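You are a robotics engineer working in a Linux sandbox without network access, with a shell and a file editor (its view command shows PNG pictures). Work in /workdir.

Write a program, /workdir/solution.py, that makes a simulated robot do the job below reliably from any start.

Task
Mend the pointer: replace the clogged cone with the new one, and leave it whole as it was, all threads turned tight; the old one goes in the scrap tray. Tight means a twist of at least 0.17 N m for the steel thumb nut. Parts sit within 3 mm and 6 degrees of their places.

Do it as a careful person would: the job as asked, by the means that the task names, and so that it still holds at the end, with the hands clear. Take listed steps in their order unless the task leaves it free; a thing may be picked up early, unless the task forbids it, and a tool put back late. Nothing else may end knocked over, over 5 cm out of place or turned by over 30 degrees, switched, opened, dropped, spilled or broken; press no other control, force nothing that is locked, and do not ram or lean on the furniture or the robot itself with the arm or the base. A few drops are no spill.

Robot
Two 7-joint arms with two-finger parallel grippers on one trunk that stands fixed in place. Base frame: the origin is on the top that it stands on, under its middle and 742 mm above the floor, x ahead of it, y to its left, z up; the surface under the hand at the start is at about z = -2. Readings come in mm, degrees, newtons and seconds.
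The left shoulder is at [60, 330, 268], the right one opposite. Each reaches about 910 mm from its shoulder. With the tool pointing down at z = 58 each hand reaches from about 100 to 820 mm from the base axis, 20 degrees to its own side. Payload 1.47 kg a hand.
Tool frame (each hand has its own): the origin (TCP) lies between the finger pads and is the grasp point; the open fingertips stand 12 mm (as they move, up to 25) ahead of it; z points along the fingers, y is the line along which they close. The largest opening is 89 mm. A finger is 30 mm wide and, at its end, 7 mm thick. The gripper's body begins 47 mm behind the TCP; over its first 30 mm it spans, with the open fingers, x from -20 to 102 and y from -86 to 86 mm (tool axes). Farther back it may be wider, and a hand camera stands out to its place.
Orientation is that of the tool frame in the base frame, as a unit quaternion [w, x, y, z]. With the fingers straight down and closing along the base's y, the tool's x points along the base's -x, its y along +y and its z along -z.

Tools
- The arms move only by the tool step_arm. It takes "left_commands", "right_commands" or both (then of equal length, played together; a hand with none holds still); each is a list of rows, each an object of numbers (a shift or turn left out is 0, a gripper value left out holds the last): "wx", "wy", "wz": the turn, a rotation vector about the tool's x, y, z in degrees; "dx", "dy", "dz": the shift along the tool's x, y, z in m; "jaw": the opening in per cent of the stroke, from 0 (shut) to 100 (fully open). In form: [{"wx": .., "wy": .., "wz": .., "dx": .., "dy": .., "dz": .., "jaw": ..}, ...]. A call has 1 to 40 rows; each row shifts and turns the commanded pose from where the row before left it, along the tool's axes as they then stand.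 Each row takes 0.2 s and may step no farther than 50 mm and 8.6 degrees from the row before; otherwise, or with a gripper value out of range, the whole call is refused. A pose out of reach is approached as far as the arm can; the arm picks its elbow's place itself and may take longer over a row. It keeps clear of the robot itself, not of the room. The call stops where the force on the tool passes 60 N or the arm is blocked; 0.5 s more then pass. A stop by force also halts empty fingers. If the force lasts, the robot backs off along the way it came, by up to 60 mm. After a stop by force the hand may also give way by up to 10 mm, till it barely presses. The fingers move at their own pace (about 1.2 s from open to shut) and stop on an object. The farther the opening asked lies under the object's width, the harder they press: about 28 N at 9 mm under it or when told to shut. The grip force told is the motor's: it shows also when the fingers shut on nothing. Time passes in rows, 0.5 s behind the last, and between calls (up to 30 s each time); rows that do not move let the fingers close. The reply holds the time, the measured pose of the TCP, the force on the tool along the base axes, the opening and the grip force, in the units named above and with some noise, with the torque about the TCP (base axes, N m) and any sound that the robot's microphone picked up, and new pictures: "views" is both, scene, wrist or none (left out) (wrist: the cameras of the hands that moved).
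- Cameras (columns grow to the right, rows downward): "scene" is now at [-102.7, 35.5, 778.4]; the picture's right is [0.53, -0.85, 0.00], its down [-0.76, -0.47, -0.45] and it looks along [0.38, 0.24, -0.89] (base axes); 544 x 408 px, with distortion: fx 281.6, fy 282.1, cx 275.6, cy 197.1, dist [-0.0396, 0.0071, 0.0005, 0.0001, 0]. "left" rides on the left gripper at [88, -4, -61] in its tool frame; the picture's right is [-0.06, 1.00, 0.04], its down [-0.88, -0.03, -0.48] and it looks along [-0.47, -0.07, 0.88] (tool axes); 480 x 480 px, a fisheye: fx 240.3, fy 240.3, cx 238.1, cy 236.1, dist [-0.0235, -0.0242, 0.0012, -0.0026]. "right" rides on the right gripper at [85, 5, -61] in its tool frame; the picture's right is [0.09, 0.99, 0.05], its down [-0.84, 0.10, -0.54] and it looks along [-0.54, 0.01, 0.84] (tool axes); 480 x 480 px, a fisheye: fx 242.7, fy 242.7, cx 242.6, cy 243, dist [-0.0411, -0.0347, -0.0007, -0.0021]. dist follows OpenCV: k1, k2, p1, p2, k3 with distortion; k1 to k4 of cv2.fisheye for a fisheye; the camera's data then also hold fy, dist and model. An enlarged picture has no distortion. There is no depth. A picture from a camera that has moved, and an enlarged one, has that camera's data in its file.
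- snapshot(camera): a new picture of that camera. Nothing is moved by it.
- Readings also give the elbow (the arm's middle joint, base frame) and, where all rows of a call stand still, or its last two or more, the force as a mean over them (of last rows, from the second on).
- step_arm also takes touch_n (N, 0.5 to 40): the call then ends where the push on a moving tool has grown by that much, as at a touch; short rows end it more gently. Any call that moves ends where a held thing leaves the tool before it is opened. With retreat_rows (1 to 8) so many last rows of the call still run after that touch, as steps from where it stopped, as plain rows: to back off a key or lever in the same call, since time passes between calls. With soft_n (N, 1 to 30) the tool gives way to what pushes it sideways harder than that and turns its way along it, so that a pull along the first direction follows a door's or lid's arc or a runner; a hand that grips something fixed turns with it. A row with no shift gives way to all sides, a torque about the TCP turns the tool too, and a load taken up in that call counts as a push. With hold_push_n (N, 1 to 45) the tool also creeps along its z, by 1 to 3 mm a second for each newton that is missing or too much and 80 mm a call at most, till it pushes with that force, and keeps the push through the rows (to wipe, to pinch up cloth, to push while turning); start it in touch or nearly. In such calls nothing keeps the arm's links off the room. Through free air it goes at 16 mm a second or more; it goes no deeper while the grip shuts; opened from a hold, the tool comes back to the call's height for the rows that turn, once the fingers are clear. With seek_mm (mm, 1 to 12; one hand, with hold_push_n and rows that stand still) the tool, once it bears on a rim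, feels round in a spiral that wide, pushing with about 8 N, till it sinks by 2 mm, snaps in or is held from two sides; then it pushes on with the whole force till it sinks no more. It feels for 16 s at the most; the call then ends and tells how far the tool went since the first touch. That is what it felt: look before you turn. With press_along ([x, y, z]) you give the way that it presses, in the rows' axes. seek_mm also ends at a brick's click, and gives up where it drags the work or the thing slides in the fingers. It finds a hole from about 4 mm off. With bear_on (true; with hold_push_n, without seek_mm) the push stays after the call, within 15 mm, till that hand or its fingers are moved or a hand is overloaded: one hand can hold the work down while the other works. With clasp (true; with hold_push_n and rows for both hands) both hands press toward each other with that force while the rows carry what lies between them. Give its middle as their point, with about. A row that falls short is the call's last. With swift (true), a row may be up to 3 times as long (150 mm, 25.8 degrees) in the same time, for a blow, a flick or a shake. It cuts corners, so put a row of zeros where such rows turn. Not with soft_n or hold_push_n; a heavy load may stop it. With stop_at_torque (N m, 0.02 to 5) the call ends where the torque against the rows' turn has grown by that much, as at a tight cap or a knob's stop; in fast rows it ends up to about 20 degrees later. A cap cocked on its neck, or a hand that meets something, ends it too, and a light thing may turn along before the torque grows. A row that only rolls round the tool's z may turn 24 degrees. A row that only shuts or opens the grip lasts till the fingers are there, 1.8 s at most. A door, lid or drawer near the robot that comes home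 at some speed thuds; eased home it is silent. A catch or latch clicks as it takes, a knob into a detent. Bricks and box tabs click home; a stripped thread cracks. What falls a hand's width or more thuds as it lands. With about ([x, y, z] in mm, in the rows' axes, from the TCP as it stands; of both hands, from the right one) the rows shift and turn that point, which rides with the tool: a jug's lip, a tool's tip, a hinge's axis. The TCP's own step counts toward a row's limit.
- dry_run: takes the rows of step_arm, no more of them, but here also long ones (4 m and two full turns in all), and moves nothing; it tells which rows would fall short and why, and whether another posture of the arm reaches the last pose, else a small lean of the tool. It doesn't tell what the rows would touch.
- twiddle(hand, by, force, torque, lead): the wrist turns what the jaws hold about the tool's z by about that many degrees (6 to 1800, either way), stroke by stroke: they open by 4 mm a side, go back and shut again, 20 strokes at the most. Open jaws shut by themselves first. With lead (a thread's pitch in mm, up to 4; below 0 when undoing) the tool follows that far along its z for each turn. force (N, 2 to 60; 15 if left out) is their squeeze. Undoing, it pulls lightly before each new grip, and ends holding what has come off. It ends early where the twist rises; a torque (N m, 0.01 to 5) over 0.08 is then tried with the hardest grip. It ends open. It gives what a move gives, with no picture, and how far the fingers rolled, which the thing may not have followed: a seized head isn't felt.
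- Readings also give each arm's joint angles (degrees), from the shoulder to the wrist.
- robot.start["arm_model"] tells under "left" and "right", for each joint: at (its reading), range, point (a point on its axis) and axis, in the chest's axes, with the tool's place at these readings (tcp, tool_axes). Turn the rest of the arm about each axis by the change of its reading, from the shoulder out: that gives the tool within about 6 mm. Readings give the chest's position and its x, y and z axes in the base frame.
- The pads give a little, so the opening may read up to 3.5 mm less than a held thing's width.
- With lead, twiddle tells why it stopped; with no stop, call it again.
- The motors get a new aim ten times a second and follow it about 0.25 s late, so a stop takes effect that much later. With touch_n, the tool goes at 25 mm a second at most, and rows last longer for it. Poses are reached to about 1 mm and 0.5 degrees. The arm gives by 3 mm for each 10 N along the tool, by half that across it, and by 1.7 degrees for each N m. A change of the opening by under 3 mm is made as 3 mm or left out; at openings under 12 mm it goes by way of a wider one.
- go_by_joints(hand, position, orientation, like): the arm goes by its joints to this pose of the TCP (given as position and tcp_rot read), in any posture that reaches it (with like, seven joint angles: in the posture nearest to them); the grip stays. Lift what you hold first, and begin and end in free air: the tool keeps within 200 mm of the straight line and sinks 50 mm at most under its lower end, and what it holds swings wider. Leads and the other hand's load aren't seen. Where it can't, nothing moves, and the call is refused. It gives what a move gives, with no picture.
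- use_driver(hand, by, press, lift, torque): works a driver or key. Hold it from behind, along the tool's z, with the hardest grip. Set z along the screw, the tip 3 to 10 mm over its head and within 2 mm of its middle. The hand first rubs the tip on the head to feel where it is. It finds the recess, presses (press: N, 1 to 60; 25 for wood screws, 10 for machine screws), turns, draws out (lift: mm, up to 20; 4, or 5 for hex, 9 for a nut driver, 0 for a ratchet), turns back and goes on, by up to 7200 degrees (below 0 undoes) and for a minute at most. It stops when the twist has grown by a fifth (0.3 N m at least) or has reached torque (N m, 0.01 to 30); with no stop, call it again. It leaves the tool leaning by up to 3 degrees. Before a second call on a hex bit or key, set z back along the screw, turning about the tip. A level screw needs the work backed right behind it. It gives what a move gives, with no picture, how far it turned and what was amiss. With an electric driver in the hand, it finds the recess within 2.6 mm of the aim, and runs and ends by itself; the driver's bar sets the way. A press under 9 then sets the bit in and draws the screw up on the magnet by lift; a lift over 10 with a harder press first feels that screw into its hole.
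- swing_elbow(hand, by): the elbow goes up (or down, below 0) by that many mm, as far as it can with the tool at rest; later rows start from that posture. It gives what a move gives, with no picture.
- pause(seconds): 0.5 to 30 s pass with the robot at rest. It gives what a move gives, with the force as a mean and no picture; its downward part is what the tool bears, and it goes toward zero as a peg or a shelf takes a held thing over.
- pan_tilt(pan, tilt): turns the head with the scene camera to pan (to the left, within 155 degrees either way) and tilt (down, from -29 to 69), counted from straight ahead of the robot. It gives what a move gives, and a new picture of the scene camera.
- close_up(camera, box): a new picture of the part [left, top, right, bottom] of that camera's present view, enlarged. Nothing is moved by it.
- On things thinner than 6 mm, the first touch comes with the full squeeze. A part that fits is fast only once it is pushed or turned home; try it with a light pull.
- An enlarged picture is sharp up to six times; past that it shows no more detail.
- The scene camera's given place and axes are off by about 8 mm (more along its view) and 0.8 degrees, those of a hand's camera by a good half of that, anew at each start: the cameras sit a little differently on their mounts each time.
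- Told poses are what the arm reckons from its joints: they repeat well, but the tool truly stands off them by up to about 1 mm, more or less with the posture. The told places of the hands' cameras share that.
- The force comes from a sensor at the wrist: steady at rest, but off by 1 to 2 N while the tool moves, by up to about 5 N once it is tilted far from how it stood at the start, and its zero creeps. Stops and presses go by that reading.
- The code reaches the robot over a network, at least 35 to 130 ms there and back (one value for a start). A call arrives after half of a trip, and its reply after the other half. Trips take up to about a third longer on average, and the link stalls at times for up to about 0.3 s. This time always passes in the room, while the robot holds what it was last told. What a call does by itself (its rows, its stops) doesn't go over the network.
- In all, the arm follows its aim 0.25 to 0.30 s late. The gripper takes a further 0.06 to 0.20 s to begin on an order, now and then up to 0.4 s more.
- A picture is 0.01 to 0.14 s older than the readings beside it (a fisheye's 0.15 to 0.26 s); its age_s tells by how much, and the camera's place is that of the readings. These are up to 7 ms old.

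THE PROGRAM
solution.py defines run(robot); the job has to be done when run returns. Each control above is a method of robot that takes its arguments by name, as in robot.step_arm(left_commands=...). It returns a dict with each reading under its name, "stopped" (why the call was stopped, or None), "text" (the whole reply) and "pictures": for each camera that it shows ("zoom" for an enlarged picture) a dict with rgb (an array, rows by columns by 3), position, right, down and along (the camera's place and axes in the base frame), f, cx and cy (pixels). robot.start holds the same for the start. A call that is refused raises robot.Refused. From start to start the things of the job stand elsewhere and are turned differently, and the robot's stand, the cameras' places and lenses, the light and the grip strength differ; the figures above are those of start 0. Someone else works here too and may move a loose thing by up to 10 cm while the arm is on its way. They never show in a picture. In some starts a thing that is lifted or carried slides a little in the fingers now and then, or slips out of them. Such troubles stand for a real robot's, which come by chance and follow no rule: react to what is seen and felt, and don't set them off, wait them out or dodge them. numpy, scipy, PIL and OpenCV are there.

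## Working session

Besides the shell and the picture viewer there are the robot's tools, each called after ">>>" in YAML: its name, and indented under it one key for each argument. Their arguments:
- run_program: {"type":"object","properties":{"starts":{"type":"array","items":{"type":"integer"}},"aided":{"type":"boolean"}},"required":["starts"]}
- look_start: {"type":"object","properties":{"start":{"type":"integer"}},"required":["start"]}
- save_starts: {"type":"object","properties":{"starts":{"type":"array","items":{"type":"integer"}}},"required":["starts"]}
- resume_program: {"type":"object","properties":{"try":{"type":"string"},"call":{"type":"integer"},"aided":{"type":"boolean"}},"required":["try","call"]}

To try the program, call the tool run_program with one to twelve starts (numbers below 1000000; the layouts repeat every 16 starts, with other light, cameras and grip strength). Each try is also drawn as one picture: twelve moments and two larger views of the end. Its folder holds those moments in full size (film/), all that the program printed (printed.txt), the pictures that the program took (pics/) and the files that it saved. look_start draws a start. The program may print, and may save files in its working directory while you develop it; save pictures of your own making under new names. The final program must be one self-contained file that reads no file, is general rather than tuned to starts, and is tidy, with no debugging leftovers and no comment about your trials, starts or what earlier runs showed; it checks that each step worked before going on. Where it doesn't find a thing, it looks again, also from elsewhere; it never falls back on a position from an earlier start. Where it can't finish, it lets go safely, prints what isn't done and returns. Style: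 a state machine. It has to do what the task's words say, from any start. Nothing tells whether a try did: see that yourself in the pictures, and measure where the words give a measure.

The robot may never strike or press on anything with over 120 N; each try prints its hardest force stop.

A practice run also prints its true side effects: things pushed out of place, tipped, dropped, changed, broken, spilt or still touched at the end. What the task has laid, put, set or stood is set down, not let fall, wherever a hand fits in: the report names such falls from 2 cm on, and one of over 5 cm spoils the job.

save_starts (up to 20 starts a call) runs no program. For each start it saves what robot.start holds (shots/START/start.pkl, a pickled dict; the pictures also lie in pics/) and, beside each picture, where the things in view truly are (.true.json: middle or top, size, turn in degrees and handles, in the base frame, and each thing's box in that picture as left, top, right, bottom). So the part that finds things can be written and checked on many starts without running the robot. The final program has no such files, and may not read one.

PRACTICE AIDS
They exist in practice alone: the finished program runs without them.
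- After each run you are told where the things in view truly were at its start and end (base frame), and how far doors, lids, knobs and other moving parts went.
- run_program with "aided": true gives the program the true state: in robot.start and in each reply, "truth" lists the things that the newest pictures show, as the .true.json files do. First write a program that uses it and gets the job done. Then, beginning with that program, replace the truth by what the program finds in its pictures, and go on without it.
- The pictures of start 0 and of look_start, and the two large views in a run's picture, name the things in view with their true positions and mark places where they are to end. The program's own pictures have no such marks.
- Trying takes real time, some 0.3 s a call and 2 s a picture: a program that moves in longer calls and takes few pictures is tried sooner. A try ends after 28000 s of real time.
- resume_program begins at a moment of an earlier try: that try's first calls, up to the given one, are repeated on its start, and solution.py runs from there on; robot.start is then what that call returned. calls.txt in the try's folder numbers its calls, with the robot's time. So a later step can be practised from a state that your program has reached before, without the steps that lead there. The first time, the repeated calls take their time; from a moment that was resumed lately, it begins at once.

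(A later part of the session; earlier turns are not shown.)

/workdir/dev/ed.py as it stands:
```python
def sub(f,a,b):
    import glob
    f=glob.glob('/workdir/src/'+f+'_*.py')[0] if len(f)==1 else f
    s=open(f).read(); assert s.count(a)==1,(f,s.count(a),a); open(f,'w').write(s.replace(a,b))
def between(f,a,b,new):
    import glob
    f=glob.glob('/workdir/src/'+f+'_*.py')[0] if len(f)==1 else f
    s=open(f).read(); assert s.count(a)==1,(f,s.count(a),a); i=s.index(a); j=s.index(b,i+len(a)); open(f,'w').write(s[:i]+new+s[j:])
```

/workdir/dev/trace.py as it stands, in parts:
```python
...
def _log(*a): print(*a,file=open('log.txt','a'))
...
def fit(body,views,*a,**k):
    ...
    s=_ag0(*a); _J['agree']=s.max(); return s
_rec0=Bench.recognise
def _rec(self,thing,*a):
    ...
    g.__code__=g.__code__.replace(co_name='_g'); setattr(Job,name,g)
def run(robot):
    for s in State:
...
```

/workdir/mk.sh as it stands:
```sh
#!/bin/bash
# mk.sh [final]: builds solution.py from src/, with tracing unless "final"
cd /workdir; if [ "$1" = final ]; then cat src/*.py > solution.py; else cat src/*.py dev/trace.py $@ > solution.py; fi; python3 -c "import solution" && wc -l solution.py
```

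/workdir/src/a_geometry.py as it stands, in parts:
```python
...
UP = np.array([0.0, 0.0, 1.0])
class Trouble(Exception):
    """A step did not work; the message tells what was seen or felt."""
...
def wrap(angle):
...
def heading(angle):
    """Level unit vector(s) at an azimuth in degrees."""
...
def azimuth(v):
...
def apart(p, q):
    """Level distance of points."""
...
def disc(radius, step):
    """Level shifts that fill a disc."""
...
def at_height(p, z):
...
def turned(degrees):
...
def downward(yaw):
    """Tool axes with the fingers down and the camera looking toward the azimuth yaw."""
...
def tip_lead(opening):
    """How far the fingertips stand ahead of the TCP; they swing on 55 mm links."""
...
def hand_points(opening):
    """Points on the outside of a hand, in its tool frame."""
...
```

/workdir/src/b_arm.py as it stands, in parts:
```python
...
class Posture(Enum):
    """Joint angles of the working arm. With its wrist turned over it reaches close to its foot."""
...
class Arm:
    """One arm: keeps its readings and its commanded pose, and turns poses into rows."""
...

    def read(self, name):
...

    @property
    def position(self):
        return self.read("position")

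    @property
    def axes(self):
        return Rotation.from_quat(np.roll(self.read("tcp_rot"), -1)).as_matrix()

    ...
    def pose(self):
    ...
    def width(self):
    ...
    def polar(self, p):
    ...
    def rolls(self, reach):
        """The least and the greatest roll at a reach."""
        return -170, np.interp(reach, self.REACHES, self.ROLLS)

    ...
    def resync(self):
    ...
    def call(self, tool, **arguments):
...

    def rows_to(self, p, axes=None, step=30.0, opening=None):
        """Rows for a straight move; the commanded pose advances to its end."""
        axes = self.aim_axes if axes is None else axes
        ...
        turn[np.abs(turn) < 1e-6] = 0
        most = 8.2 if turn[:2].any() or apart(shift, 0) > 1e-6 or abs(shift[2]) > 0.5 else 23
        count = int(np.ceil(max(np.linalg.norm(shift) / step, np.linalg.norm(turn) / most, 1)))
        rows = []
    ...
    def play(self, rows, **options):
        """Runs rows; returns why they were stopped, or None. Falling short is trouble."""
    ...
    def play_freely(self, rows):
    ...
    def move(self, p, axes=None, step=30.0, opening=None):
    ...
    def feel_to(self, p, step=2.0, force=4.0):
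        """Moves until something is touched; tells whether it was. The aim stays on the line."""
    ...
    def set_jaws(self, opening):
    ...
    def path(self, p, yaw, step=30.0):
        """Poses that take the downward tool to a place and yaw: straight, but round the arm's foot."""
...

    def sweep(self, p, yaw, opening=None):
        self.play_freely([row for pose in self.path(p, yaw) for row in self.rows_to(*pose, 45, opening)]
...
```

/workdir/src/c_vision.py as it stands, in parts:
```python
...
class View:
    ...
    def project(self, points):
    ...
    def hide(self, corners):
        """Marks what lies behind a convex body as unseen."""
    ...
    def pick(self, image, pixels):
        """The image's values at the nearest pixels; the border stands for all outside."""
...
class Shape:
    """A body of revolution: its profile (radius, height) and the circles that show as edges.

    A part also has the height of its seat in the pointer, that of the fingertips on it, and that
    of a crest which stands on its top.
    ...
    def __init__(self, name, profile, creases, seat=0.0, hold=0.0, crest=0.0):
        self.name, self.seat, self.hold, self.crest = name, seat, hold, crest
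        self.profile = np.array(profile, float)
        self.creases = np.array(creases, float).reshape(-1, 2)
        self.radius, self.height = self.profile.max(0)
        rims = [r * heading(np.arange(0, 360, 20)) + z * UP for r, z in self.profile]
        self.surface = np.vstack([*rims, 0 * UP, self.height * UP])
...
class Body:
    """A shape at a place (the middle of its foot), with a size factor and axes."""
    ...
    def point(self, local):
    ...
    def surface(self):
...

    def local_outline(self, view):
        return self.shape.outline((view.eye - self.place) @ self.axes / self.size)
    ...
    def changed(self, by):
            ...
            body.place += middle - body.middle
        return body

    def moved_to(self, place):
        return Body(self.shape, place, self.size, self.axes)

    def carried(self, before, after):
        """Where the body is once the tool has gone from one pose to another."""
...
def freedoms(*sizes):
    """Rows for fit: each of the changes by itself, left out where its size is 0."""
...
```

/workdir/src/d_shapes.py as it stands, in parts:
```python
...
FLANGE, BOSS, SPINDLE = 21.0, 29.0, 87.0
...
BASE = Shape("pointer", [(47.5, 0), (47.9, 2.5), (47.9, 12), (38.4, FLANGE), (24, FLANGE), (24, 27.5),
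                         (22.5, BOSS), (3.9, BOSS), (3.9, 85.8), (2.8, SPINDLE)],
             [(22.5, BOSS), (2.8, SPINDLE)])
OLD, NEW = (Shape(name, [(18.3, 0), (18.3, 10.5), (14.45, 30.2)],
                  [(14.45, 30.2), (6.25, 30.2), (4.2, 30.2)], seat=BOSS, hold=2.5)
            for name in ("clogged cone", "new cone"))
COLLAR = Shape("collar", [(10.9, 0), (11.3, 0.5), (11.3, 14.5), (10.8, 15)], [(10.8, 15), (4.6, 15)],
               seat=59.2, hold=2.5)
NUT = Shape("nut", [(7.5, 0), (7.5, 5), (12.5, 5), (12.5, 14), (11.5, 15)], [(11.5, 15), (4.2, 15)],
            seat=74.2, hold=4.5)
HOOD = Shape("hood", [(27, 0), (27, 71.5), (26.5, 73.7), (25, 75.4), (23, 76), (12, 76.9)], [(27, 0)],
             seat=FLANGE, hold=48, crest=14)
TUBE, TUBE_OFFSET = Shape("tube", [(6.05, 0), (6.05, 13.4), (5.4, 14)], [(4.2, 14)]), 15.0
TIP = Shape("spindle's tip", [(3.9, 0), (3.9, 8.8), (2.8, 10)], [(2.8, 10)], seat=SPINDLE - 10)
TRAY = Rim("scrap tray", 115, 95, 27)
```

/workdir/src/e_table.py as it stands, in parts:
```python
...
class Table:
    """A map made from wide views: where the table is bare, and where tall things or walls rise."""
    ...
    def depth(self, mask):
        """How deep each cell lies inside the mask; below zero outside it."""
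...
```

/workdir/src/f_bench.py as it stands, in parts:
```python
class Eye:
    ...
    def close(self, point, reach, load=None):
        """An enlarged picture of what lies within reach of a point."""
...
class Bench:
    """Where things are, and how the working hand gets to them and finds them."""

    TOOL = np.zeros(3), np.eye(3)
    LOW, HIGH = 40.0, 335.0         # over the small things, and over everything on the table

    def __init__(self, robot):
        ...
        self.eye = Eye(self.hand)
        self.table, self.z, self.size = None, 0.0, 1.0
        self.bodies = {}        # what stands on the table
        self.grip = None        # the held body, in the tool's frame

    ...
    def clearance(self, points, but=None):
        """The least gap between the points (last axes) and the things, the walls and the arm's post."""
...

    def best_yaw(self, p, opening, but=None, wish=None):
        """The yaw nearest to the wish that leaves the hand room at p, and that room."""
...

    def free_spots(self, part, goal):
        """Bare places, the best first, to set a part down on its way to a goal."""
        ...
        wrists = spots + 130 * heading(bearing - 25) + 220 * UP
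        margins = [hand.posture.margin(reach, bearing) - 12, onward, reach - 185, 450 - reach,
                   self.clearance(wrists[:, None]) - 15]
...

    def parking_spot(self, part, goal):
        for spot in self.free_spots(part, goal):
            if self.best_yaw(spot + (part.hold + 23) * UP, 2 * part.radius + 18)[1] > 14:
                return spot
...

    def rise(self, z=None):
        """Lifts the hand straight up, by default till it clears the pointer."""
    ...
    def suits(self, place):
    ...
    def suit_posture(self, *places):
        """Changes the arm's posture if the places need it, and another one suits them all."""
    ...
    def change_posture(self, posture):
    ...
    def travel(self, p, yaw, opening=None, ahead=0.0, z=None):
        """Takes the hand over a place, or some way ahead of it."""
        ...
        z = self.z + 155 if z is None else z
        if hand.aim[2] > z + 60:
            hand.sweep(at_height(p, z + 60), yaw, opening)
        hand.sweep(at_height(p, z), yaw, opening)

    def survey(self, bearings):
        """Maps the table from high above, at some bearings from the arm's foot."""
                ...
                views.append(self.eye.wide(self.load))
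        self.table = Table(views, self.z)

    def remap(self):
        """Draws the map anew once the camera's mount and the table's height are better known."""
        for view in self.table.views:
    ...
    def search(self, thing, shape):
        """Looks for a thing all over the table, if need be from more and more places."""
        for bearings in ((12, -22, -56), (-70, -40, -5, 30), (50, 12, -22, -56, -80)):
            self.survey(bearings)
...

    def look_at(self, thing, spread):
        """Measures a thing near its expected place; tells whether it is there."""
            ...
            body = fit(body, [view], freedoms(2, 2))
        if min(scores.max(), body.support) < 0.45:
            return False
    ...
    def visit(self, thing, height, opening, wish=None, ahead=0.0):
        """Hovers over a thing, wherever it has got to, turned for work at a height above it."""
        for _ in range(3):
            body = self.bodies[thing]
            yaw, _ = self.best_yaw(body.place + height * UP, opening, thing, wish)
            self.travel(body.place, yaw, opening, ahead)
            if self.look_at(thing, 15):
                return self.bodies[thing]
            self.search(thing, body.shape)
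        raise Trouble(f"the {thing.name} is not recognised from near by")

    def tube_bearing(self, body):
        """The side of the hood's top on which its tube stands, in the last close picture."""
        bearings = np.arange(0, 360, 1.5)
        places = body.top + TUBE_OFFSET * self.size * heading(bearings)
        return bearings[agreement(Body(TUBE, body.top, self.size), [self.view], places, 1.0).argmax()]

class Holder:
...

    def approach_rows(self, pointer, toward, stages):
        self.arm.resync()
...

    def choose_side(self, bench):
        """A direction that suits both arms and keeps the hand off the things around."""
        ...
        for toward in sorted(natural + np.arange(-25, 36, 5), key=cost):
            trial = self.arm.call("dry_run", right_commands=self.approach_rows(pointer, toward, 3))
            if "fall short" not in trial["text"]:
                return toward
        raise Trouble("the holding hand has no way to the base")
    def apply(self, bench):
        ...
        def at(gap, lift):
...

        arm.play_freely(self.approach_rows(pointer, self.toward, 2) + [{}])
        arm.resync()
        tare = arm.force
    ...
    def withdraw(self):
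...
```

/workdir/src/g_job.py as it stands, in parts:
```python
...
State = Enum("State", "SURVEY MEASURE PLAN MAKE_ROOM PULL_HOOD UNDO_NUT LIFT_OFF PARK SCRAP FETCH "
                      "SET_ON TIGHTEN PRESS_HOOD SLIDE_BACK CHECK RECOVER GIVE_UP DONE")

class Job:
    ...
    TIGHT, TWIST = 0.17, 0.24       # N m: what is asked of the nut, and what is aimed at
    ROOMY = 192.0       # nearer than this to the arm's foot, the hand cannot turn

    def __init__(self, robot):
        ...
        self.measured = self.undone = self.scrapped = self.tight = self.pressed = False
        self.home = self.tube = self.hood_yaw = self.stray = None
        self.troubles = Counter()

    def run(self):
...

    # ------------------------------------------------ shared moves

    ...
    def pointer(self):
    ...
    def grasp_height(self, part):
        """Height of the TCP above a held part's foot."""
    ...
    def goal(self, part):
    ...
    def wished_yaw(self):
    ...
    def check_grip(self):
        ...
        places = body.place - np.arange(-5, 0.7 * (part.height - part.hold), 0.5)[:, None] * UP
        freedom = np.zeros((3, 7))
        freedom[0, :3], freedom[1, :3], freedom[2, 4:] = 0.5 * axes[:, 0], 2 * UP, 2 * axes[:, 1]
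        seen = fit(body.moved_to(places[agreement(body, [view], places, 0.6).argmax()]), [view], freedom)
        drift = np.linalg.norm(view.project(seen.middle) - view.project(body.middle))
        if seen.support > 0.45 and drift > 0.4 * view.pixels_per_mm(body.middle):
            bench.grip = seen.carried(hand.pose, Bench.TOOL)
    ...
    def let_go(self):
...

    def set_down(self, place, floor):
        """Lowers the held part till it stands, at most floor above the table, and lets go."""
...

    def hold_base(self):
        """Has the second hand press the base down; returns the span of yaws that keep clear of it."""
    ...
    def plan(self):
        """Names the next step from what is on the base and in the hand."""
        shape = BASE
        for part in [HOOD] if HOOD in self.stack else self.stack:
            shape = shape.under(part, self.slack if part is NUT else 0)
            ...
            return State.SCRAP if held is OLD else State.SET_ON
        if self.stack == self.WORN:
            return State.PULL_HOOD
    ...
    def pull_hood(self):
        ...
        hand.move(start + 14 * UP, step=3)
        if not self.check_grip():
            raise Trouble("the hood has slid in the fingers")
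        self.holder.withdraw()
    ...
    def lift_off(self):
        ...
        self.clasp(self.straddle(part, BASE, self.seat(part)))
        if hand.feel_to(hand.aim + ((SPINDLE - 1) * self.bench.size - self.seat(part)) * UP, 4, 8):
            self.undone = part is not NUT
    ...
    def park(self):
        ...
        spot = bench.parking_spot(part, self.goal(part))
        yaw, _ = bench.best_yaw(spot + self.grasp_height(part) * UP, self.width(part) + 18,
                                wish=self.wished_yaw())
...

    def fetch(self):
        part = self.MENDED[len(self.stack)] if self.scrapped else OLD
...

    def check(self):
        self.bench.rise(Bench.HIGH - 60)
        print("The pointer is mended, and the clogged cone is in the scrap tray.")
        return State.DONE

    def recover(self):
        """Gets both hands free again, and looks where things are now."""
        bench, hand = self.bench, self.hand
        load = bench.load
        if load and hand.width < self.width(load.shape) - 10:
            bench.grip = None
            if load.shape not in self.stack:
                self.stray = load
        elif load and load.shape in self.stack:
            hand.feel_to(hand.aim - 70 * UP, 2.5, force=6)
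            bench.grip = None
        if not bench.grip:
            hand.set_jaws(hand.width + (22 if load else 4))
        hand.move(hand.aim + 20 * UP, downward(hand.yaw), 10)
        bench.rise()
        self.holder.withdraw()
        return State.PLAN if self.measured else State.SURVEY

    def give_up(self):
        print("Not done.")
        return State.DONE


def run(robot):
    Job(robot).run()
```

View /tmp/m.png

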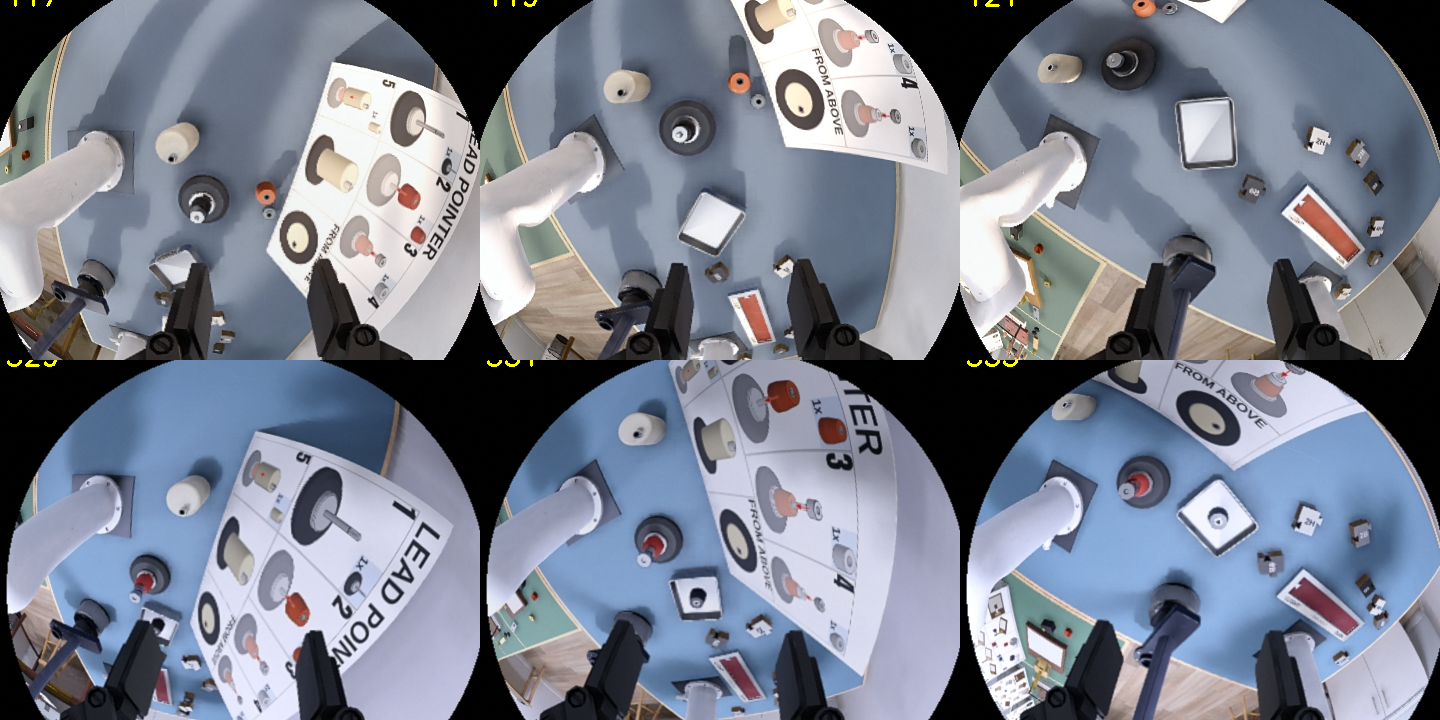

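```bash
cd /workdir; python3 - <<'EOF'
exec(open('/workdir/dev/ed.py').read())
# ---- shapes
between('c','''    A part also has the height of its seat''','''        self.profile = np.array(profile, float)''','''    A part also has the height of its seat in the pointer, that of the fingertips on it, that of a
    crest which stands on its top, and the tilts at which it can lie still.
    """

    def __init__(self, name, profile, creases, seat=0.0, hold=0.0, crest=0.0, rests=(0,)):
        self.name, self.seat, self.hold, self.crest, self.rests = name, seat, hold, crest, rests
''')
sub('c','''        rims = [r * heading''','''        self.waist = self.profile[self.profile[:, 0] == self.radius, 1].mean()
        rims = [r * heading''')
sub('c','''    def local_outline(self, view):''','''    @property
    def bottom(self):
        """The point under its middle that is as low as the body reaches."""
        return at_height(self.middle, self.surface[:, 2].min())

    def local_outline(self, view):''')
sub('c','''    def carried(self, before, after):''','''    def lying(self, spot, tilt, toward):
        """A copy that rests on a spot, its top tilted toward an azimuth."""
        body = Body(self.shape, spot, self.size, turned(toward * UP) @ turned((0, tilt, 0)))
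        return body.moved_to(2 * spot - body.bottom)

    def carried(self, before, after):''')
sub('c','''    return body



def agreement''','''    return body


def agreement''')
between('d','OLD, NEW =','TUBE, TUBE_OFFSET','''OLD, NEW = (Shape(name, [(18.3, 0), (18.3, 10.5), (14.45, 30.2)],
                  [(14.45, 30.2), (6.25, 30.2), (4.2, 30.2), (18.3, 0), (4.2, 0)],
                  seat=BOSS, hold=2.5, rests=(0, 101, 180))
            for name in ("clogged cone", "new cone"))
COLLAR = Shape("collar", [(10.9, 0), (11.3, 0.5), (11.3, 14.5), (10.8, 15)],
               [(10.8, 15), (4.6, 15), (10.9, 0), (4.6, 0)], seat=59.2, hold=2.5, rests=(0, 90))
NUT = Shape("nut", [(7.5, 0), (7.5, 5), (12.5, 5), (12.5, 14), (11.5, 15)],
            [(11.5, 15), (4.2, 15), (12.5, 5), (7.5, 0), (4.2, 0)],
            seat=74.2, hold=4.5, rests=(0, 45, 90, 180))
HOOD = Shape("hood", [(27, 0), (27, 71.5), (26.5, 73.7), (25, 75.4), (23, 76), (12, 76.9)], [(27, 0)],
             seat=FLANGE, hold=48, crest=14, rests=(0, 90))
''')
# ---- arm
sub('b','''        return -170, np.interp(reach, self.REACHES, self.ROLLS)''','''        least = -310 if self.posture is Posture.PLAIN else -175
        return least, np.interp(reach, self.REACHES, self.ROLLS)''')
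# ---- bench
between('f','''    def best_yaw(self''','''    def free_spots''','''    def yaws(self, p, opening, but=None):
        """The yaws that the hand can take at p, and the room that each leaves it."""
        reach, bearing = self.hand.polar(p)
        yaws = bearing + np.arange(*self.hand.rolls(reach))
        points = p + np.array([hand_points(opening) @ downward(yaw).T for yaw in yaws])
        return yaws, self.clearance(points, but)

    def best_yaw(self, p, opening, but=None, wish=None):
        """The yaw nearest to the wish that leaves the hand room at p."""
        yaws, gaps = self.yaws(p, opening, but)
        wish = self.hand.polar(p)[1] - 100 if wish is None else wish
        return yaws[np.argmax(np.minimum(gaps, 18) - 0.1 * abs(wrap(yaws - wish)))]

    def in_tray(self, points):
        tray = self.bodies[TRAY]
        return (np.abs((points - tray.place) @ tray.axes) < TRAY.surface[0])[..., :2].all(-1)

    def ground(self, p):
        """The spot under a point, on the table or on the tray's floor."""
        return at_height(p, self.z + (3.5 if self.in_tray(p) else 0))

''')
between('f','''            if self.best_yaw(spot + (part.hold''','''    def rise(''','''            if self.yaws(spot + (part.hold + 23) * UP, 2 * part.radius + 18)[1][-125:].max() > 14:
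                return spot
        raise Trouble(f"no free place is seen for the {part.name}")

    def leaning_spot(self, lean):
        """A spot and a yaw for setting the load down with the hand leaning far over, or None."""
        hand, table, part = self.hand, self.table, self.grip.shape
        wrist = 115 * heading(np.arange(0, 360, 45)) - 250 * UP
        outside = np.vstack([hand_points(hand.width + 14), wrist[wrist[:, 0] > -60], -320 * UP]) @ lean.T
        for spot in self.free_spots(part, hand.aim)[:400:3]:
            for yaw in hand.polar(spot)[1] - np.array([90, 60, 120, 270, 300, 240]):
                points = spot + 22 * UP + outside @ downward(yaw).T
                low = points[points[:, 2] < self.z + 45]
                if (hand.roll(spot, yaw) > hand.rolls(300)[0] and self.clearance(points) > 12
                        and table.at(table.room, low).min() > 8
                        and hand.reaches(hand.path(spot + 100 * UP, yaw, 60)[::-2][::-1]
                                         + [(spot + z * UP, downward(yaw) @ lean) for z in (100, 10)])):
                    return spot, yaw
        return None

''')
sub('b','''    def sweep(self, p, yaw''','''    def reaches(self, poses):
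        """Tells, without moving, whether the tool can go through the poses."""
        aim = self.aim, self.aim_axes
        rows = [row for pose in poses for row in self.rows_to(*pose, np.inf, most=180)]
        self.aim, self.aim_axes = aim
        return "fall short" not in self.call("dry_run", **{f"{self.side}_commands": rows})["text"]

    def sweep(self, p, yaw''')
sub('b','''    def rows_to(self, p, axes=None, step=30.0, opening=None):
        """Rows for a straight move; the commanded pose advances to its end."""''','''    def rows_to(self, p, axes=None, step=30.0, opening=None, most=8.2):
        """Rows for a straight move, of step mm and most degrees; the commanded pose goes along."""''')
sub('b','''        most = 8.2 if turn[:2].any() or apart(shift, 0) > 1e-6 or abs(shift[2]) > 0.5 else 23
''','''        if not turn[:2].any() and apart(shift, 0) < 1e-6 and abs(shift[2]) < 0.5:
            most = max(most, 23)
''')
sub('f','''        if hand.aim[2] > z + 60:
            hand.sweep(at_height(p, z + 60), yaw, opening)
''','''        if hand.aim[2] > z + 60:
            reach, bearing = hand.polar(p)
            hand.sweep(hand.foot + max(reach, 225) * heading(bearing) + (z + 40) * UP, yaw, opening)
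''')
sub('f','''        self.table = Table(views, self.z)

    def remap''','''        self.table = Table(views, self.z)
        self.ever_bare = self.ever_bare | (self.table.room > 0)

    def remap''')
sub('f','''        self.table, self.z, self.size = None, 0.0, 1.0
''','''        self.table, self.view, self.ever_bare = None, None, False
        self.z, self.size = 0.0, 1.0
''')
sub('f','''    TOOL = np.zeros(3), np.eye(3)
''','''    TOOL = np.zeros(3), np.eye(3)
    SURVEYS = (12, -22, -56), (-70, -40, -5, 30), (50, 12, -22, -56, -80)
''')
sub('f','for bearings in ((12, -22, -56), (-70, -40, -5, 30), (50, 12, -22, -56, -80)):','for bearings in self.SURVEYS:')
sub('f','''    def look_at(self, thing, spread):''','''    def hide_known(self, views):
        for view in views:
            for thing, body in self.bodies.items():
                for low, high in ((0, FLANGE), (FLANGE + 1, 200)) if thing is not TRAY else ():
                    heights = body.shape.surface[:, 2]
                    if heights.max() > low:
                        view.hide(body.surface[(heights >= low * (thing is BASE)) & (heights <= high)])

    def examine(self, part, spot):
        """Looks from two sides how a part lies near a spot; tells whether it is there."""
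        hand, spot, views = self.hand, self.ground(spot), []
        self.bodies.pop(part, None)
        reach, bearing = hand.polar(spot)
        post = hand.foot + max(np.clip(230, reach - 40, reach + 40), 185) * heading(bearing)
        self.suit_posture(post)
        for roll in (-70, -150):
            self.travel(post, self.best_yaw(post + 150 * UP, 70, wish=bearing + roll), 70)
            views.append(self.eye.close(spot + 12 * UP, part.height / 2 + 40))
        self.hide_known(views)
        guesses, shifts = [], disc(28, 1.5)
        for tilt in part.rests:
            for toward in range(0, 360, 15 if tilt % 180 else 360):
                body = Body(part, spot, self.size).lying(spot, tilt, toward)
                scores = agreement(body, views, body.place + shifts, 1.3)
                guesses.append((scores.max(), body.moved_to(body.place + shifts[scores.argmax()])))
        bodies = [fit(body, views, freedoms(2, 2, 0, 0, 0, 0, 8 * (1 < body.tilt < 179)))
                  for _, body in sorted(guesses, key=lambda guess: guess[0])[-6:]]
        scores = [agreement(body, views, body.place[None], 0.6)[0] for body in bodies]
        body = bodies[np.argmax(scores)]
        red = np.median([view.pick(view.tones, view.project((body.surface + body.middle) / 2))
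                         for view in views] @ np.array([1, 0, -1])) > 0.35
        if max(scores) < 0.55 or red != (part is NEW):
            return False
        self.bodies[part] = body
        return True

    def retrace(self, part, last):
        """Finds a part that has fallen or was moved from its last place."""
        if self.examine(part, last):
            return
        tried = [last]
        for bearings in self.SURVEYS:
            self.survey(bearings)
            table = self.table
            self.hide_known(table.views)
            reach = apart(table.cells, self.hand.foot)
            places = table.cells[((table.depth(self.ever_bare) > -8) | self.in_tray(table.cells))
                                 & (reach > 90) & (reach < 620)]
            scores = agreement(Body(part, last, self.size), table.views, places, 3.0)
            scores /= 1 + (apart(places, last) / 400) ** 2
            for _ in range(4):
                scores[apart(places[:, None], np.array(tried)).min(1) < 22] = 0
                tried.append(places[scores.argmax()])
                if self.examine(part, tried[-1]):
                    return
        raise Trouble(f"the {part.name} is not found")

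    def look_at(self, thing, spread):''')
sub('f','if min(scores.max(), body.support) < 0.45:','if scores.max() < (0.45 if thing in (BASE, TRAY) else 0.6):')
between('f','''        for _ in range(3):
            body = self.bodies[thing]
            yaw, _ =''','''    def tube_bearing''','''        for _ in range(3):
            body = self.bodies[thing]
            self.suit_posture(body.place)
            self.travel(body.place, self.best_yaw(body.place + height * UP, opening, thing, wish),
                        opening, ahead)
            if self.look_at(thing, 15):
                return self.bodies[thing]
            if thing not in (BASE, TRAY):
                self.stray = self.bodies.pop(thing)
                break
            self.search(thing, body.shape)
        raise Trouble(f"the {thing.name} is not seen at its place")

''')
sub('f','''        self.grip = None        # the held''','''        self.stray = None       # a part that has to be looked for, as it was last known
        self.grip = None        # the held''')
between('f','''    def approach_rows(self''','''    def choose_side''','''    def approach(self, pointer, toward):
        return [self.pose(pointer, toward, gap, lift) for gap, lift in ((30, 120), (20, 35), (0, -5))]

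''')
between('f','''            trial = self.arm.call("dry_run"''','''                return toward''','''            if self.arm.reaches(self.approach(pointer, toward)):
''')
sub('f','''        arm.play_freely(self.approach_rows(pointer, self.toward, 2) + [{}])
''','''        for pose in self.approach(pointer, self.toward)[:2]:
            arm.move(*pose, opening=0)
''')
# ---- job
sub('g','''"SET_ON TIGHTEN PRESS_HOOD SLIDE_BACK CHECK RECOVER GIVE_UP DONE")''','''"SET_ON TIGHTEN PRESS_HOOD SLIDE_BACK CHECK RECOVER FIND PICK_UP STAND_UP "
                      "GIVE_UP DONE")''')
sub('g','self.home = self.tube = self.hood_yaw = self.stray = None','self.home = self.tube = self.hood_yaw = None')
between('g','''        self.troubles = Counter()
''','''    # ------------------------------------------------ shared''','''        self.visits, self.troubles = Counter(), Counter()

    def run(self):
        state = State.SURVEY
        while state is not State.DONE:
            self.visits[state] += 1
            if self.troubles[state] > 6 or self.visits[state] > 90:
                state = State.GIVE_UP
            try:
                state = getattr(self, state.name.lower())()
            except Trouble as trouble:
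                print(f"{state.name}: {trouble}")
                self.troubles[state] += 1
                state = State.RECOVER

''')
between('g','''        freedom = np.zeros((3, 7))''','''        seen = fit(''','''        freedom = np.zeros((4, 7))
        freedom[:3, :3], freedom[3, 4:] = (0.5 * axes[:, 0], 0.4 * axes[:, 1], 2 * UP), 2 * axes[:, 1]
''')
sub('g','drift > 0.4 * view','drift > 0.25 * view')
between('g','''    def set_down(self, place, floor):''','''    def hold_base''','''    def set_down(self, place):
        """Lowers the held part till it rests at a place, and lets go; returns its body."""
        bench, hand, spot = self.bench, self.hand, self.bench.ground(place)
        target = hand.position + spot - bench.load.bottom
        hand.move(at_height(target, hand.aim[2]))
        touched = hand.feel_to(target + 6 * UP, 5) or hand.feel_to(target - 8 * UP, 1.2, 3)
        body = bench.load
        if not touched or body.bottom[2] > spot[2] + 12:
            raise Trouble(f"the {body.shape.name} did not come down where it should")
        self.let_go()
        return body.moved_to(body.place + (spot - body.bottom) * UP)

    def stacked(self, parts):
        """The pointer's shape with these parts on it."""
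        shape = BASE
        for part in [HOOD] if HOOD in parts else parts:
            shape = shape.under(part, self.slack if part is NUT else 0)
        return shape

    def fallen(self):
        return next((body for body in self.bench.bodies.values() if body.tilt > 20), None)

''')
between('g','''        shape = BASE
        for part in [HOOD] if HOOD in self.stack''','''        if self.stack == self.WORN:''','''        bench, load = self.bench, self.bench.load
        self.pointer.shape = self.stacked(self.stack)
        if load:
            ready = OLD not in self.stack and bench.suits(self.goal(load.shape))
            if ready and load.shape is OLD:
                return State.SCRAP
            if load.tilt > 30:
                return State.STAND_UP
            return State.SET_ON if ready else State.PARK
        if bench.stray:
            return State.FIND
        if self.fallen():
            return State.PICK_UP
''')
between('g','''        if hand.feel_to(hand.aim + ((SPINDLE - 1)''','''        if not self.check_grip():
            raise Trouble(f"the {part.name} has slid''','''        top = hand.aim[2] + (SPINDLE - 1) * self.bench.size - self.seat(part)
        for _ in range(4):
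            if not hand.feel_to(at_height(hand.aim, top), 4, 9):
                break
            hand.resync()
        else:
            self.undone = part is not NUT
            raise Trouble(f"the {part.name} sticks on the spindle")
''')
between('g','''        yaw, _ = bench.best_yaw(spot + self.grasp_height(part)''','''    def fetch(self):''','''        bench.travel(spot, bench.best_yaw(spot + self.grasp_height(part) * UP, self.width(part) + 18,
                                          wish=self.wished_yaw()))
        self.check_grip()
        bench.bodies[part] = Body(part, self.set_down(spot).bottom, bench.size)
        bench.rise()
        if not bench.look_at(part, 10):
            bench.stray = bench.bodies.pop(part)
        return State.PLAN

    def scrap(self):
        bench = self.bench
        tray = bench.visit(TRAY, 32, self.width(OLD) + 14, ahead=20)
        self.check_grip()
        bench.stray = self.set_down(tray.place)
        return State.FIND

''')
between('g','''    def check(self):''','''def run(robot):''','''    def check(self):
        """Takes a last look at the pointer and into the tray, and clears the hand."""
        bench = self.bench
        bench.visit(BASE, 150, 70)
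        self.locate(OLD, bench.visit(TRAY, 150, 70).place)
        if not self.scrapped:
            return State.PLAN
        print("The pointer is mended, and the clogged cone is in the scrap tray.")
        return State.DONE

    def recover(self):
        """Gets both hands free again, and notes a part that has left the fingers."""
        bench, hand, load = self.bench, self.hand, self.bench.load
        hand.play([{}, {}])
        if load and hand.width < self.width(load.shape) - 10:
            bench.grip, bench.stray = None, load
        elif load and load.shape in self.stack:
            hand.feel_to(hand.aim - 70 * UP, 2.5, force=6)
            bench.grip, bench.stray = None, load
        if not bench.grip:
            hand.set_jaws(hand.width + (22 if load else 6))
        hand.move(hand.aim + 30 * UP, step=10)
        bench.rise()
        hand.move(hand.aim, downward(hand.yaw))
        self.holder.withdraw()
        return State.PLAN if self.measured else State.SURVEY

    def find(self):
        """Looks where a part has come to rest: on its seat, in the tray or on the table."""
        bench, part, last = self.bench, self.bench.stray.shape, self.bench.stray.bottom
        under = [other for other in self.stack if other is not part]
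        self.stack = under
        if apart(last, self.pointer.place) < 40:
            bench.travel(self.pointer.place, self.hand.yaw, Arm.STROKE)
            scores = []
            for parts in (under, under + [part]):
                self.pointer.shape = self.stacked(parts)
                scores.append(agreement(self.pointer, [self.eye.close(self.pointer.middle, 70)],
                                        self.pointer.place + disc(6, 0.7), 0.7).max())
            if scores[1] > scores[0]:
                self.stack = under + [part]
        self.pointer.shape = self.stacked(self.stack)
        if part not in self.stack:
            self.locate(part, last)
        bench.stray = None
        return State.PLAN

    def pick_up(self):
        """Takes a fallen part across its axis, if there is room with its top toward the camera."""
        bench, hand, body = self.bench, self.hand, self.fallen()
        part, opening = body.shape, self.width(body.shape) + 14
        if hand.polar(body.middle)[0] > 260:
            bench.change_posture(Posture.PLAIN)
        bench.suit_posture(body.middle)
        yaws, gaps = bench.yaws(body.middle + 17 * UP, opening, part)
        turns = wrap(yaws + 180 - azimuth(body.axes[:, 2])) * (body.tilt < 170)
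        best = np.argmax(np.minimum(gaps, 10) - abs(wrap(2 * turns)) / 4 - 5 * (abs(turns) > 90))
        yaw, backward = yaws[best], abs(turns[best]) > 90 and part is not COLLAR
        body = body.lying(body.bottom, body.tilt, yaw if backward else yaw + 180)
        axes = downward(yaw) @ turned((0, self.LEANS[0], 0))
        pads = np.clip(part.waist - 15, -9, 0), 0, tip_lead(self.width(part)) - 8
        p = body.point(part.waist * UP) - axes @ pads
        p[2] = max(p[2], body.bottom[2] + 1.5 - (hand_points(self.width(part)) @ axes[2]).min())
        bench.travel(p, yaw, opening)
        hand.move(p + 70 * UP, axes, 15)
        if not bench.look_at(part, 3):
            bench.stray = bench.bodies.pop(part)
            return State.RECOVER
        if hand.feel_to(p, 4) and hand.aim[2] > p[2] + 3:
            bench.stray = bench.bodies.pop(part)
            raise Trouble(f"the fingers met something on their way round the {part.name}")
        self.shut_on(part)
        bench.bodies.pop(part)
        bench.grip = body.carried(hand.pose, Bench.TOOL)
        hand.move(p + 25 * UP, step=8)
        hand.move(p + 35 * UP, downward(yaw))
        return State.PLAN

    def stand_up(self):
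        """Tips the held part toward upright, or else lays it where it can be taken better."""
        bench, hand, part = self.bench, self.hand, self.bench.grip.shape
        flat, over = (turned((0, lean, 0)) for lean in self.LEANS)
        tipped = bench.grip.carried(Bench.TOOL, (hand.aim, downward(0) @ over))
        found = tipped.tilt < bench.load.tilt - 10 and bench.leaning_spot(over)
        if found:
            spot, yaw = found
        else:
            spot = bench.parking_spot(part, hand.foot + 330 * heading(hand.polar(hand.aim)[1]), 265)
            yaw = bench.best_yaw(spot + 30 * UP, self.width(part) + 14)
        bench.travel(spot, yaw)
        hand.move(hand.aim, downward(yaw) @ (over if found else flat))
        bench.stray = self.set_down(spot)
        return State.RECOVER

    def give_up(self):
        """Sets down what is held, clears both hands, and tells what is left undone."""
        bench, hand = self.bench, self.hand
        steps = [self.recover, lambda: bench.grip and self.park(),
                 lambda: bench.grip and hand.feel_to(at_height(hand.aim, bench.z), 3),
                 self.let_go, bench.rise, self.holder.withdraw]
        for step in steps:
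            try:
                step()
            except Trouble as trouble:
                print(f"GIVE_UP: {trouble}")
        done = {"the clogged cone into the scrap tray": self.scrapped,
                **{f"the {part.name} on": part in self.stack and OLD not in self.stack
                   for part in self.MENDED},
                "the nut tight": self.tight, "the hood pressed home": self.pressed,
                "the pointer back in its place": self.home is None, "the last look": False}
        print("Not done: " + "; ".join(step for step in done if not done[step]) + ".")
        return State.DONE


''')
sub('g','''    def fallen(self):''','''    def locate(self, part, last):
        bench = self.bench
        bench.retrace(part, last)
        if part is OLD:
            self.scrapped = bench.in_tray(bench.bodies[OLD].middle)
            if self.scrapped:
                del bench.bodies[OLD]

    def fallen(self):''')
sub('g','''    ROOMY = 192.0''','''    LEANS = -12.0, 66.0     # of the hand, as it takes a fallen part and as it stands it up
    ROOMY = 192.0''')
sub('f','def free_spots(self, part, goal):','def free_spots(self, part, goal, nearest=185):')
sub('f','onward, reach - 185, 450','onward, reach - nearest, 450')
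sub('f','''    def parking_spot(self, part, goal):
        for spot in self.free_spots(part, goal):''','''    def parking_spot(self, part, goal, nearest=185):
        for spot in self.free_spots(part, goal, nearest):''')
sub('/workdir/dev/trace.py','''_rec0=Bench.recognise''','''_ex0=Bench.examine
def _ex(self,part,spot):
    _J['quiet']=1; ok=_ex0(self,part,spot); _J['quiet']=0; b=self.bodies.get(part)
    _log('    examine',part.name,spot,*((b.middle,'tilt %.0f toward %.0f sup %.2f'%(b.tilt,azimuth(b.axes[:,2]),b.support)) if ok else ['NO'])); return ok
Bench.examine=_ex
_rec0=Bench.recognise''')
sub('/workdir/dev/trace.py','''    _log('   ',_N[0],'fit\'''','''    _J.get('quiet') or _log('   ',_N[0],'fit\'''')
EOF
cat > dev/drop.py <<'EOF'
# injects drops: DROPS lists (part, number of its carry)
_carry0=Bench.carry; _CN=Counter()
def _carry(self,p,yaw):
    k=self.grip.shape; _CN[k]+=1
    for part,n,when in DROPS:
        if part is k and n==_CN[k]:
            if when=='end': _carry0(self,p,yaw)
            else: self.hand.move(self.hand.aim+12*UP); self.hand.move(self.hand.aim+when*at_height(p-self.hand.aim,0)/apart(p,self.hand.aim))
            w=self.hand.width; _log('INJECT drop',k.name); self.hand.set_jaws(w+8); self.hand.play([{}]*4); self.hand.set_jaws(w-13); raise Trouble('dropped')
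    _carry0(self,p,yaw)
Bench.carry=_carry
DROPS=[(NUT,1,25),(COLLAR,1,40),(OLD,1,35),(NEW,1,'end')]
EOF
./mk.sh dev/drop.py
```

```text
1784 solution.py
```

>>> run_program:
  starts: [4,9,1]
  aided: true

```text
start 4: the program ran to its end; ended at 210 s after 130 calls; force stops 0; side effects: none; picture: runs/039_start4/film.png
truly, at the start (base frame, mm): new cone middle [298.0, 454.0, 9.0], turned -47.0 degrees; pointer hood middle [344.0, 375.0, 58.0], turned -87.0 degrees; scrap tray top [350.0, 169.0, -2.0], turned -97.0 degrees; pointer base middle [344.0, 375.0, 36.0], turned -87.0 degrees; leaflet middle [575.0, 301.0, 136.0], turned -99.0 degrees; tone block middle [362.0, 34.0, 5.0], turned -98.0 degrees; scrap tray middle [350.0, 169.0, 8.0], turned -97.0 degrees; tone block middle [261.0, 67.0, 5.0], turned -94.0 degrees; tone block middle [381.0, -87.0, 5.0], turned 20.0 degrees; tone scale frame middle [237.0, -138.0, 1.0], turned -113.0 degrees; tone block middle [390.0, -198.0, 5.0], turned -148.0 degrees
truly, at the end (base frame, mm): new cone middle [298.0, 454.0, 9.0], turned -47.0 degrees; pointer hood middle [344.0, 375.0, 58.0], turned -87.0 degrees; scrap tray top [350.0, 169.0, -2.0], turned -97.0 degrees; pointer base middle [344.0, 375.0, 36.0], turned -87.0 degrees; leaflet middle [575.0, 301.0, 136.0], turned -99.0 degrees; scrap tray middle [350.0, 169.0, 8.0], turned -97.0 degrees; tone block middle [337.0, -309.0, 5.0], turned -99.0 degrees; tone block middle [390.0, -198.0, 5.0], turned -148.0 degrees; tone block middle [255.0, -387.0, 5.0], turned -110.0 degrees; tone block middle [261.0, 67.0, 5.0], turned -94.0 degrees; tone block middle [381.0, -87.0, 5.0], turned 20.0 degrees; tone scale frame middle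 [237.0, -138.0, 1.0], turned -113.0 degrees; tone block middle [362.0, 34.0, 5.0], turned -98.0 degrees; tone block middle [161.0, -371.0, 5.0], turned -34.0 degrees
PULL_HOOD: the right hand cannot reach its aim
PULL_HOOD: the right hand cannot reach its aim
PULL_HOOD: the right hand cannot reach its aim
PULL_HOOD: the right hand cannot reach its aim
PULL_HOOD: the right hand cannot reach its aim
PULL_HOOD: the right hand cannot reach its aim
PULL_HOOD: the right hand cannot reach its aim
Not done: the clogged cone into the scrap tray; the new cone on; the collar on; the nut on; the hood on; the nut tight; the hood pressed home; the last look.

start 9: the program ran to its end; ended at 1264 s after 723 calls; force stops 0; side effects: none; picture: runs/039_start9/film.png
truly, at the start (base frame, mm): new cone middle [244.0, 569.0, 8.0], turned 102.0 degrees; pointer hood middle [305.0, 377.0, 58.0], turned -72.0 degrees; scrap tray top [301.0, 241.0, -3.0], turned -105.0 degrees; leaflet middle [527.0, 439.0, 133.0], turned -96.0 degrees; tone block middle [444.0, -34.0, 5.0], turned 9.0 degrees; pointer base middle [305.0, 377.0, 36.0], turned -72.0 degrees; tone block middle [486.0, -101.0, 5.0], turned -153.0 degrees; tone block middle [386.0, 112.0, 5.0], turned -68.0 degrees; tone scale frame middle [323.0, -114.0, 1.0], turned -86.0 degrees; tone block middle [291.0, 110.0, 5.0], turned -51.0 degrees; tone block middle [482.0, -222.0, 5.0], turned -24.0 degrees; scrap tray middle [301.0, 241.0, 7.0], turned -105.0 degrees
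truly, at the end (base frame, mm): new cone middle [244.0, 569.0, 8.0], turned 102.0 degrees; clamp collar middle [305.0, 378.0, 59.0], turned -72.0 degrees; pointer hood middle [350.0, 495.0, 38.0], turned -75.0 degrees; clogged cone middle [305.0, 378.0, 37.0], turned -72.0 degrees; scrap tray top [301.0, 241.0, -3.0], turned -105.0 degrees; pointer base middle [305.0, 378.0, 36.0], turned -72.0 degrees; scrap tray middle [301.0, 241.0, 7.0], turned -105.0 degrees; leaflet middle [527.0, 439.0, 133.0], turned -96.0 degrees; tone block middle [427.0, -307.0, 5.0], turned -88.0 degrees; tone block middle [482.0, -222.0, 5.0], turned -24.0 degrees; tone block middle [291.0, 110.0, 5.0], turned -51.0 degrees; tone block middle [331.0, -371.0, 5.0], turned -43.0 degrees; tone block middle [386.0, 112.0, 5.0], turned -68.0 degrees; tone scale frame middle [323.0, -114.0, 1.0], turned -86.0 degrees; tone block middle [486.0, -101.0, 5.0], turned -153.0 degrees; tone block middle [444.0, -34.0, 5.0], turned 9.0 degrees
PARK: dropped
Not done: the clogged cone into the scrap tray; the new cone on; the collar on; the nut on; the hood on; the nut tight; the hood pressed home; the last look.

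start 1: the program ran to its end; ended at 1052 s after 680 calls; force stops 0; side effects: none; picture: runs/039_start1/film.png
truly, at the start (base frame, mm): new cone middle [247.0, 512.0, 13.0], turned -169.0 degrees; pointer hood middle [228.0, 343.0, 64.0], turned -87.0 degrees; scrap tray top [299.0, 207.0, 2.0], turned -95.0 degrees; tone block middle [465.0, 32.0, 9.0], turned 47.0 degrees; tone block middle [377.0, 73.0, 9.0], turned -131.0 degrees; tone block middle [279.0, 76.0, 9.0], turned -58.0 degrees; tone block middle [485.0, -100.0, 9.0], turned 165.0 degrees; scrap tray middle [299.0, 207.0, 12.0], turned -95.0 degrees; tone scale frame middle [334.0, -120.0, 5.0], turned -77.0 degrees; tone block middle [474.0, -228.0, 9.0], turned -77.0 degrees; pointer base middle [228.0, 343.0, 41.0], turned -87.0 degrees; leaflet middle [463.0, 480.0, 138.0], turned -83.0 degrees
truly, at the end (base frame, mm): 
PARK: dropped
Not done: the clogged cone into the scrap tray; the new cone on; the collar on; the nut on; the hood on; the nut tight; the hood pressed home; the pointer back in its place; the last look.
```

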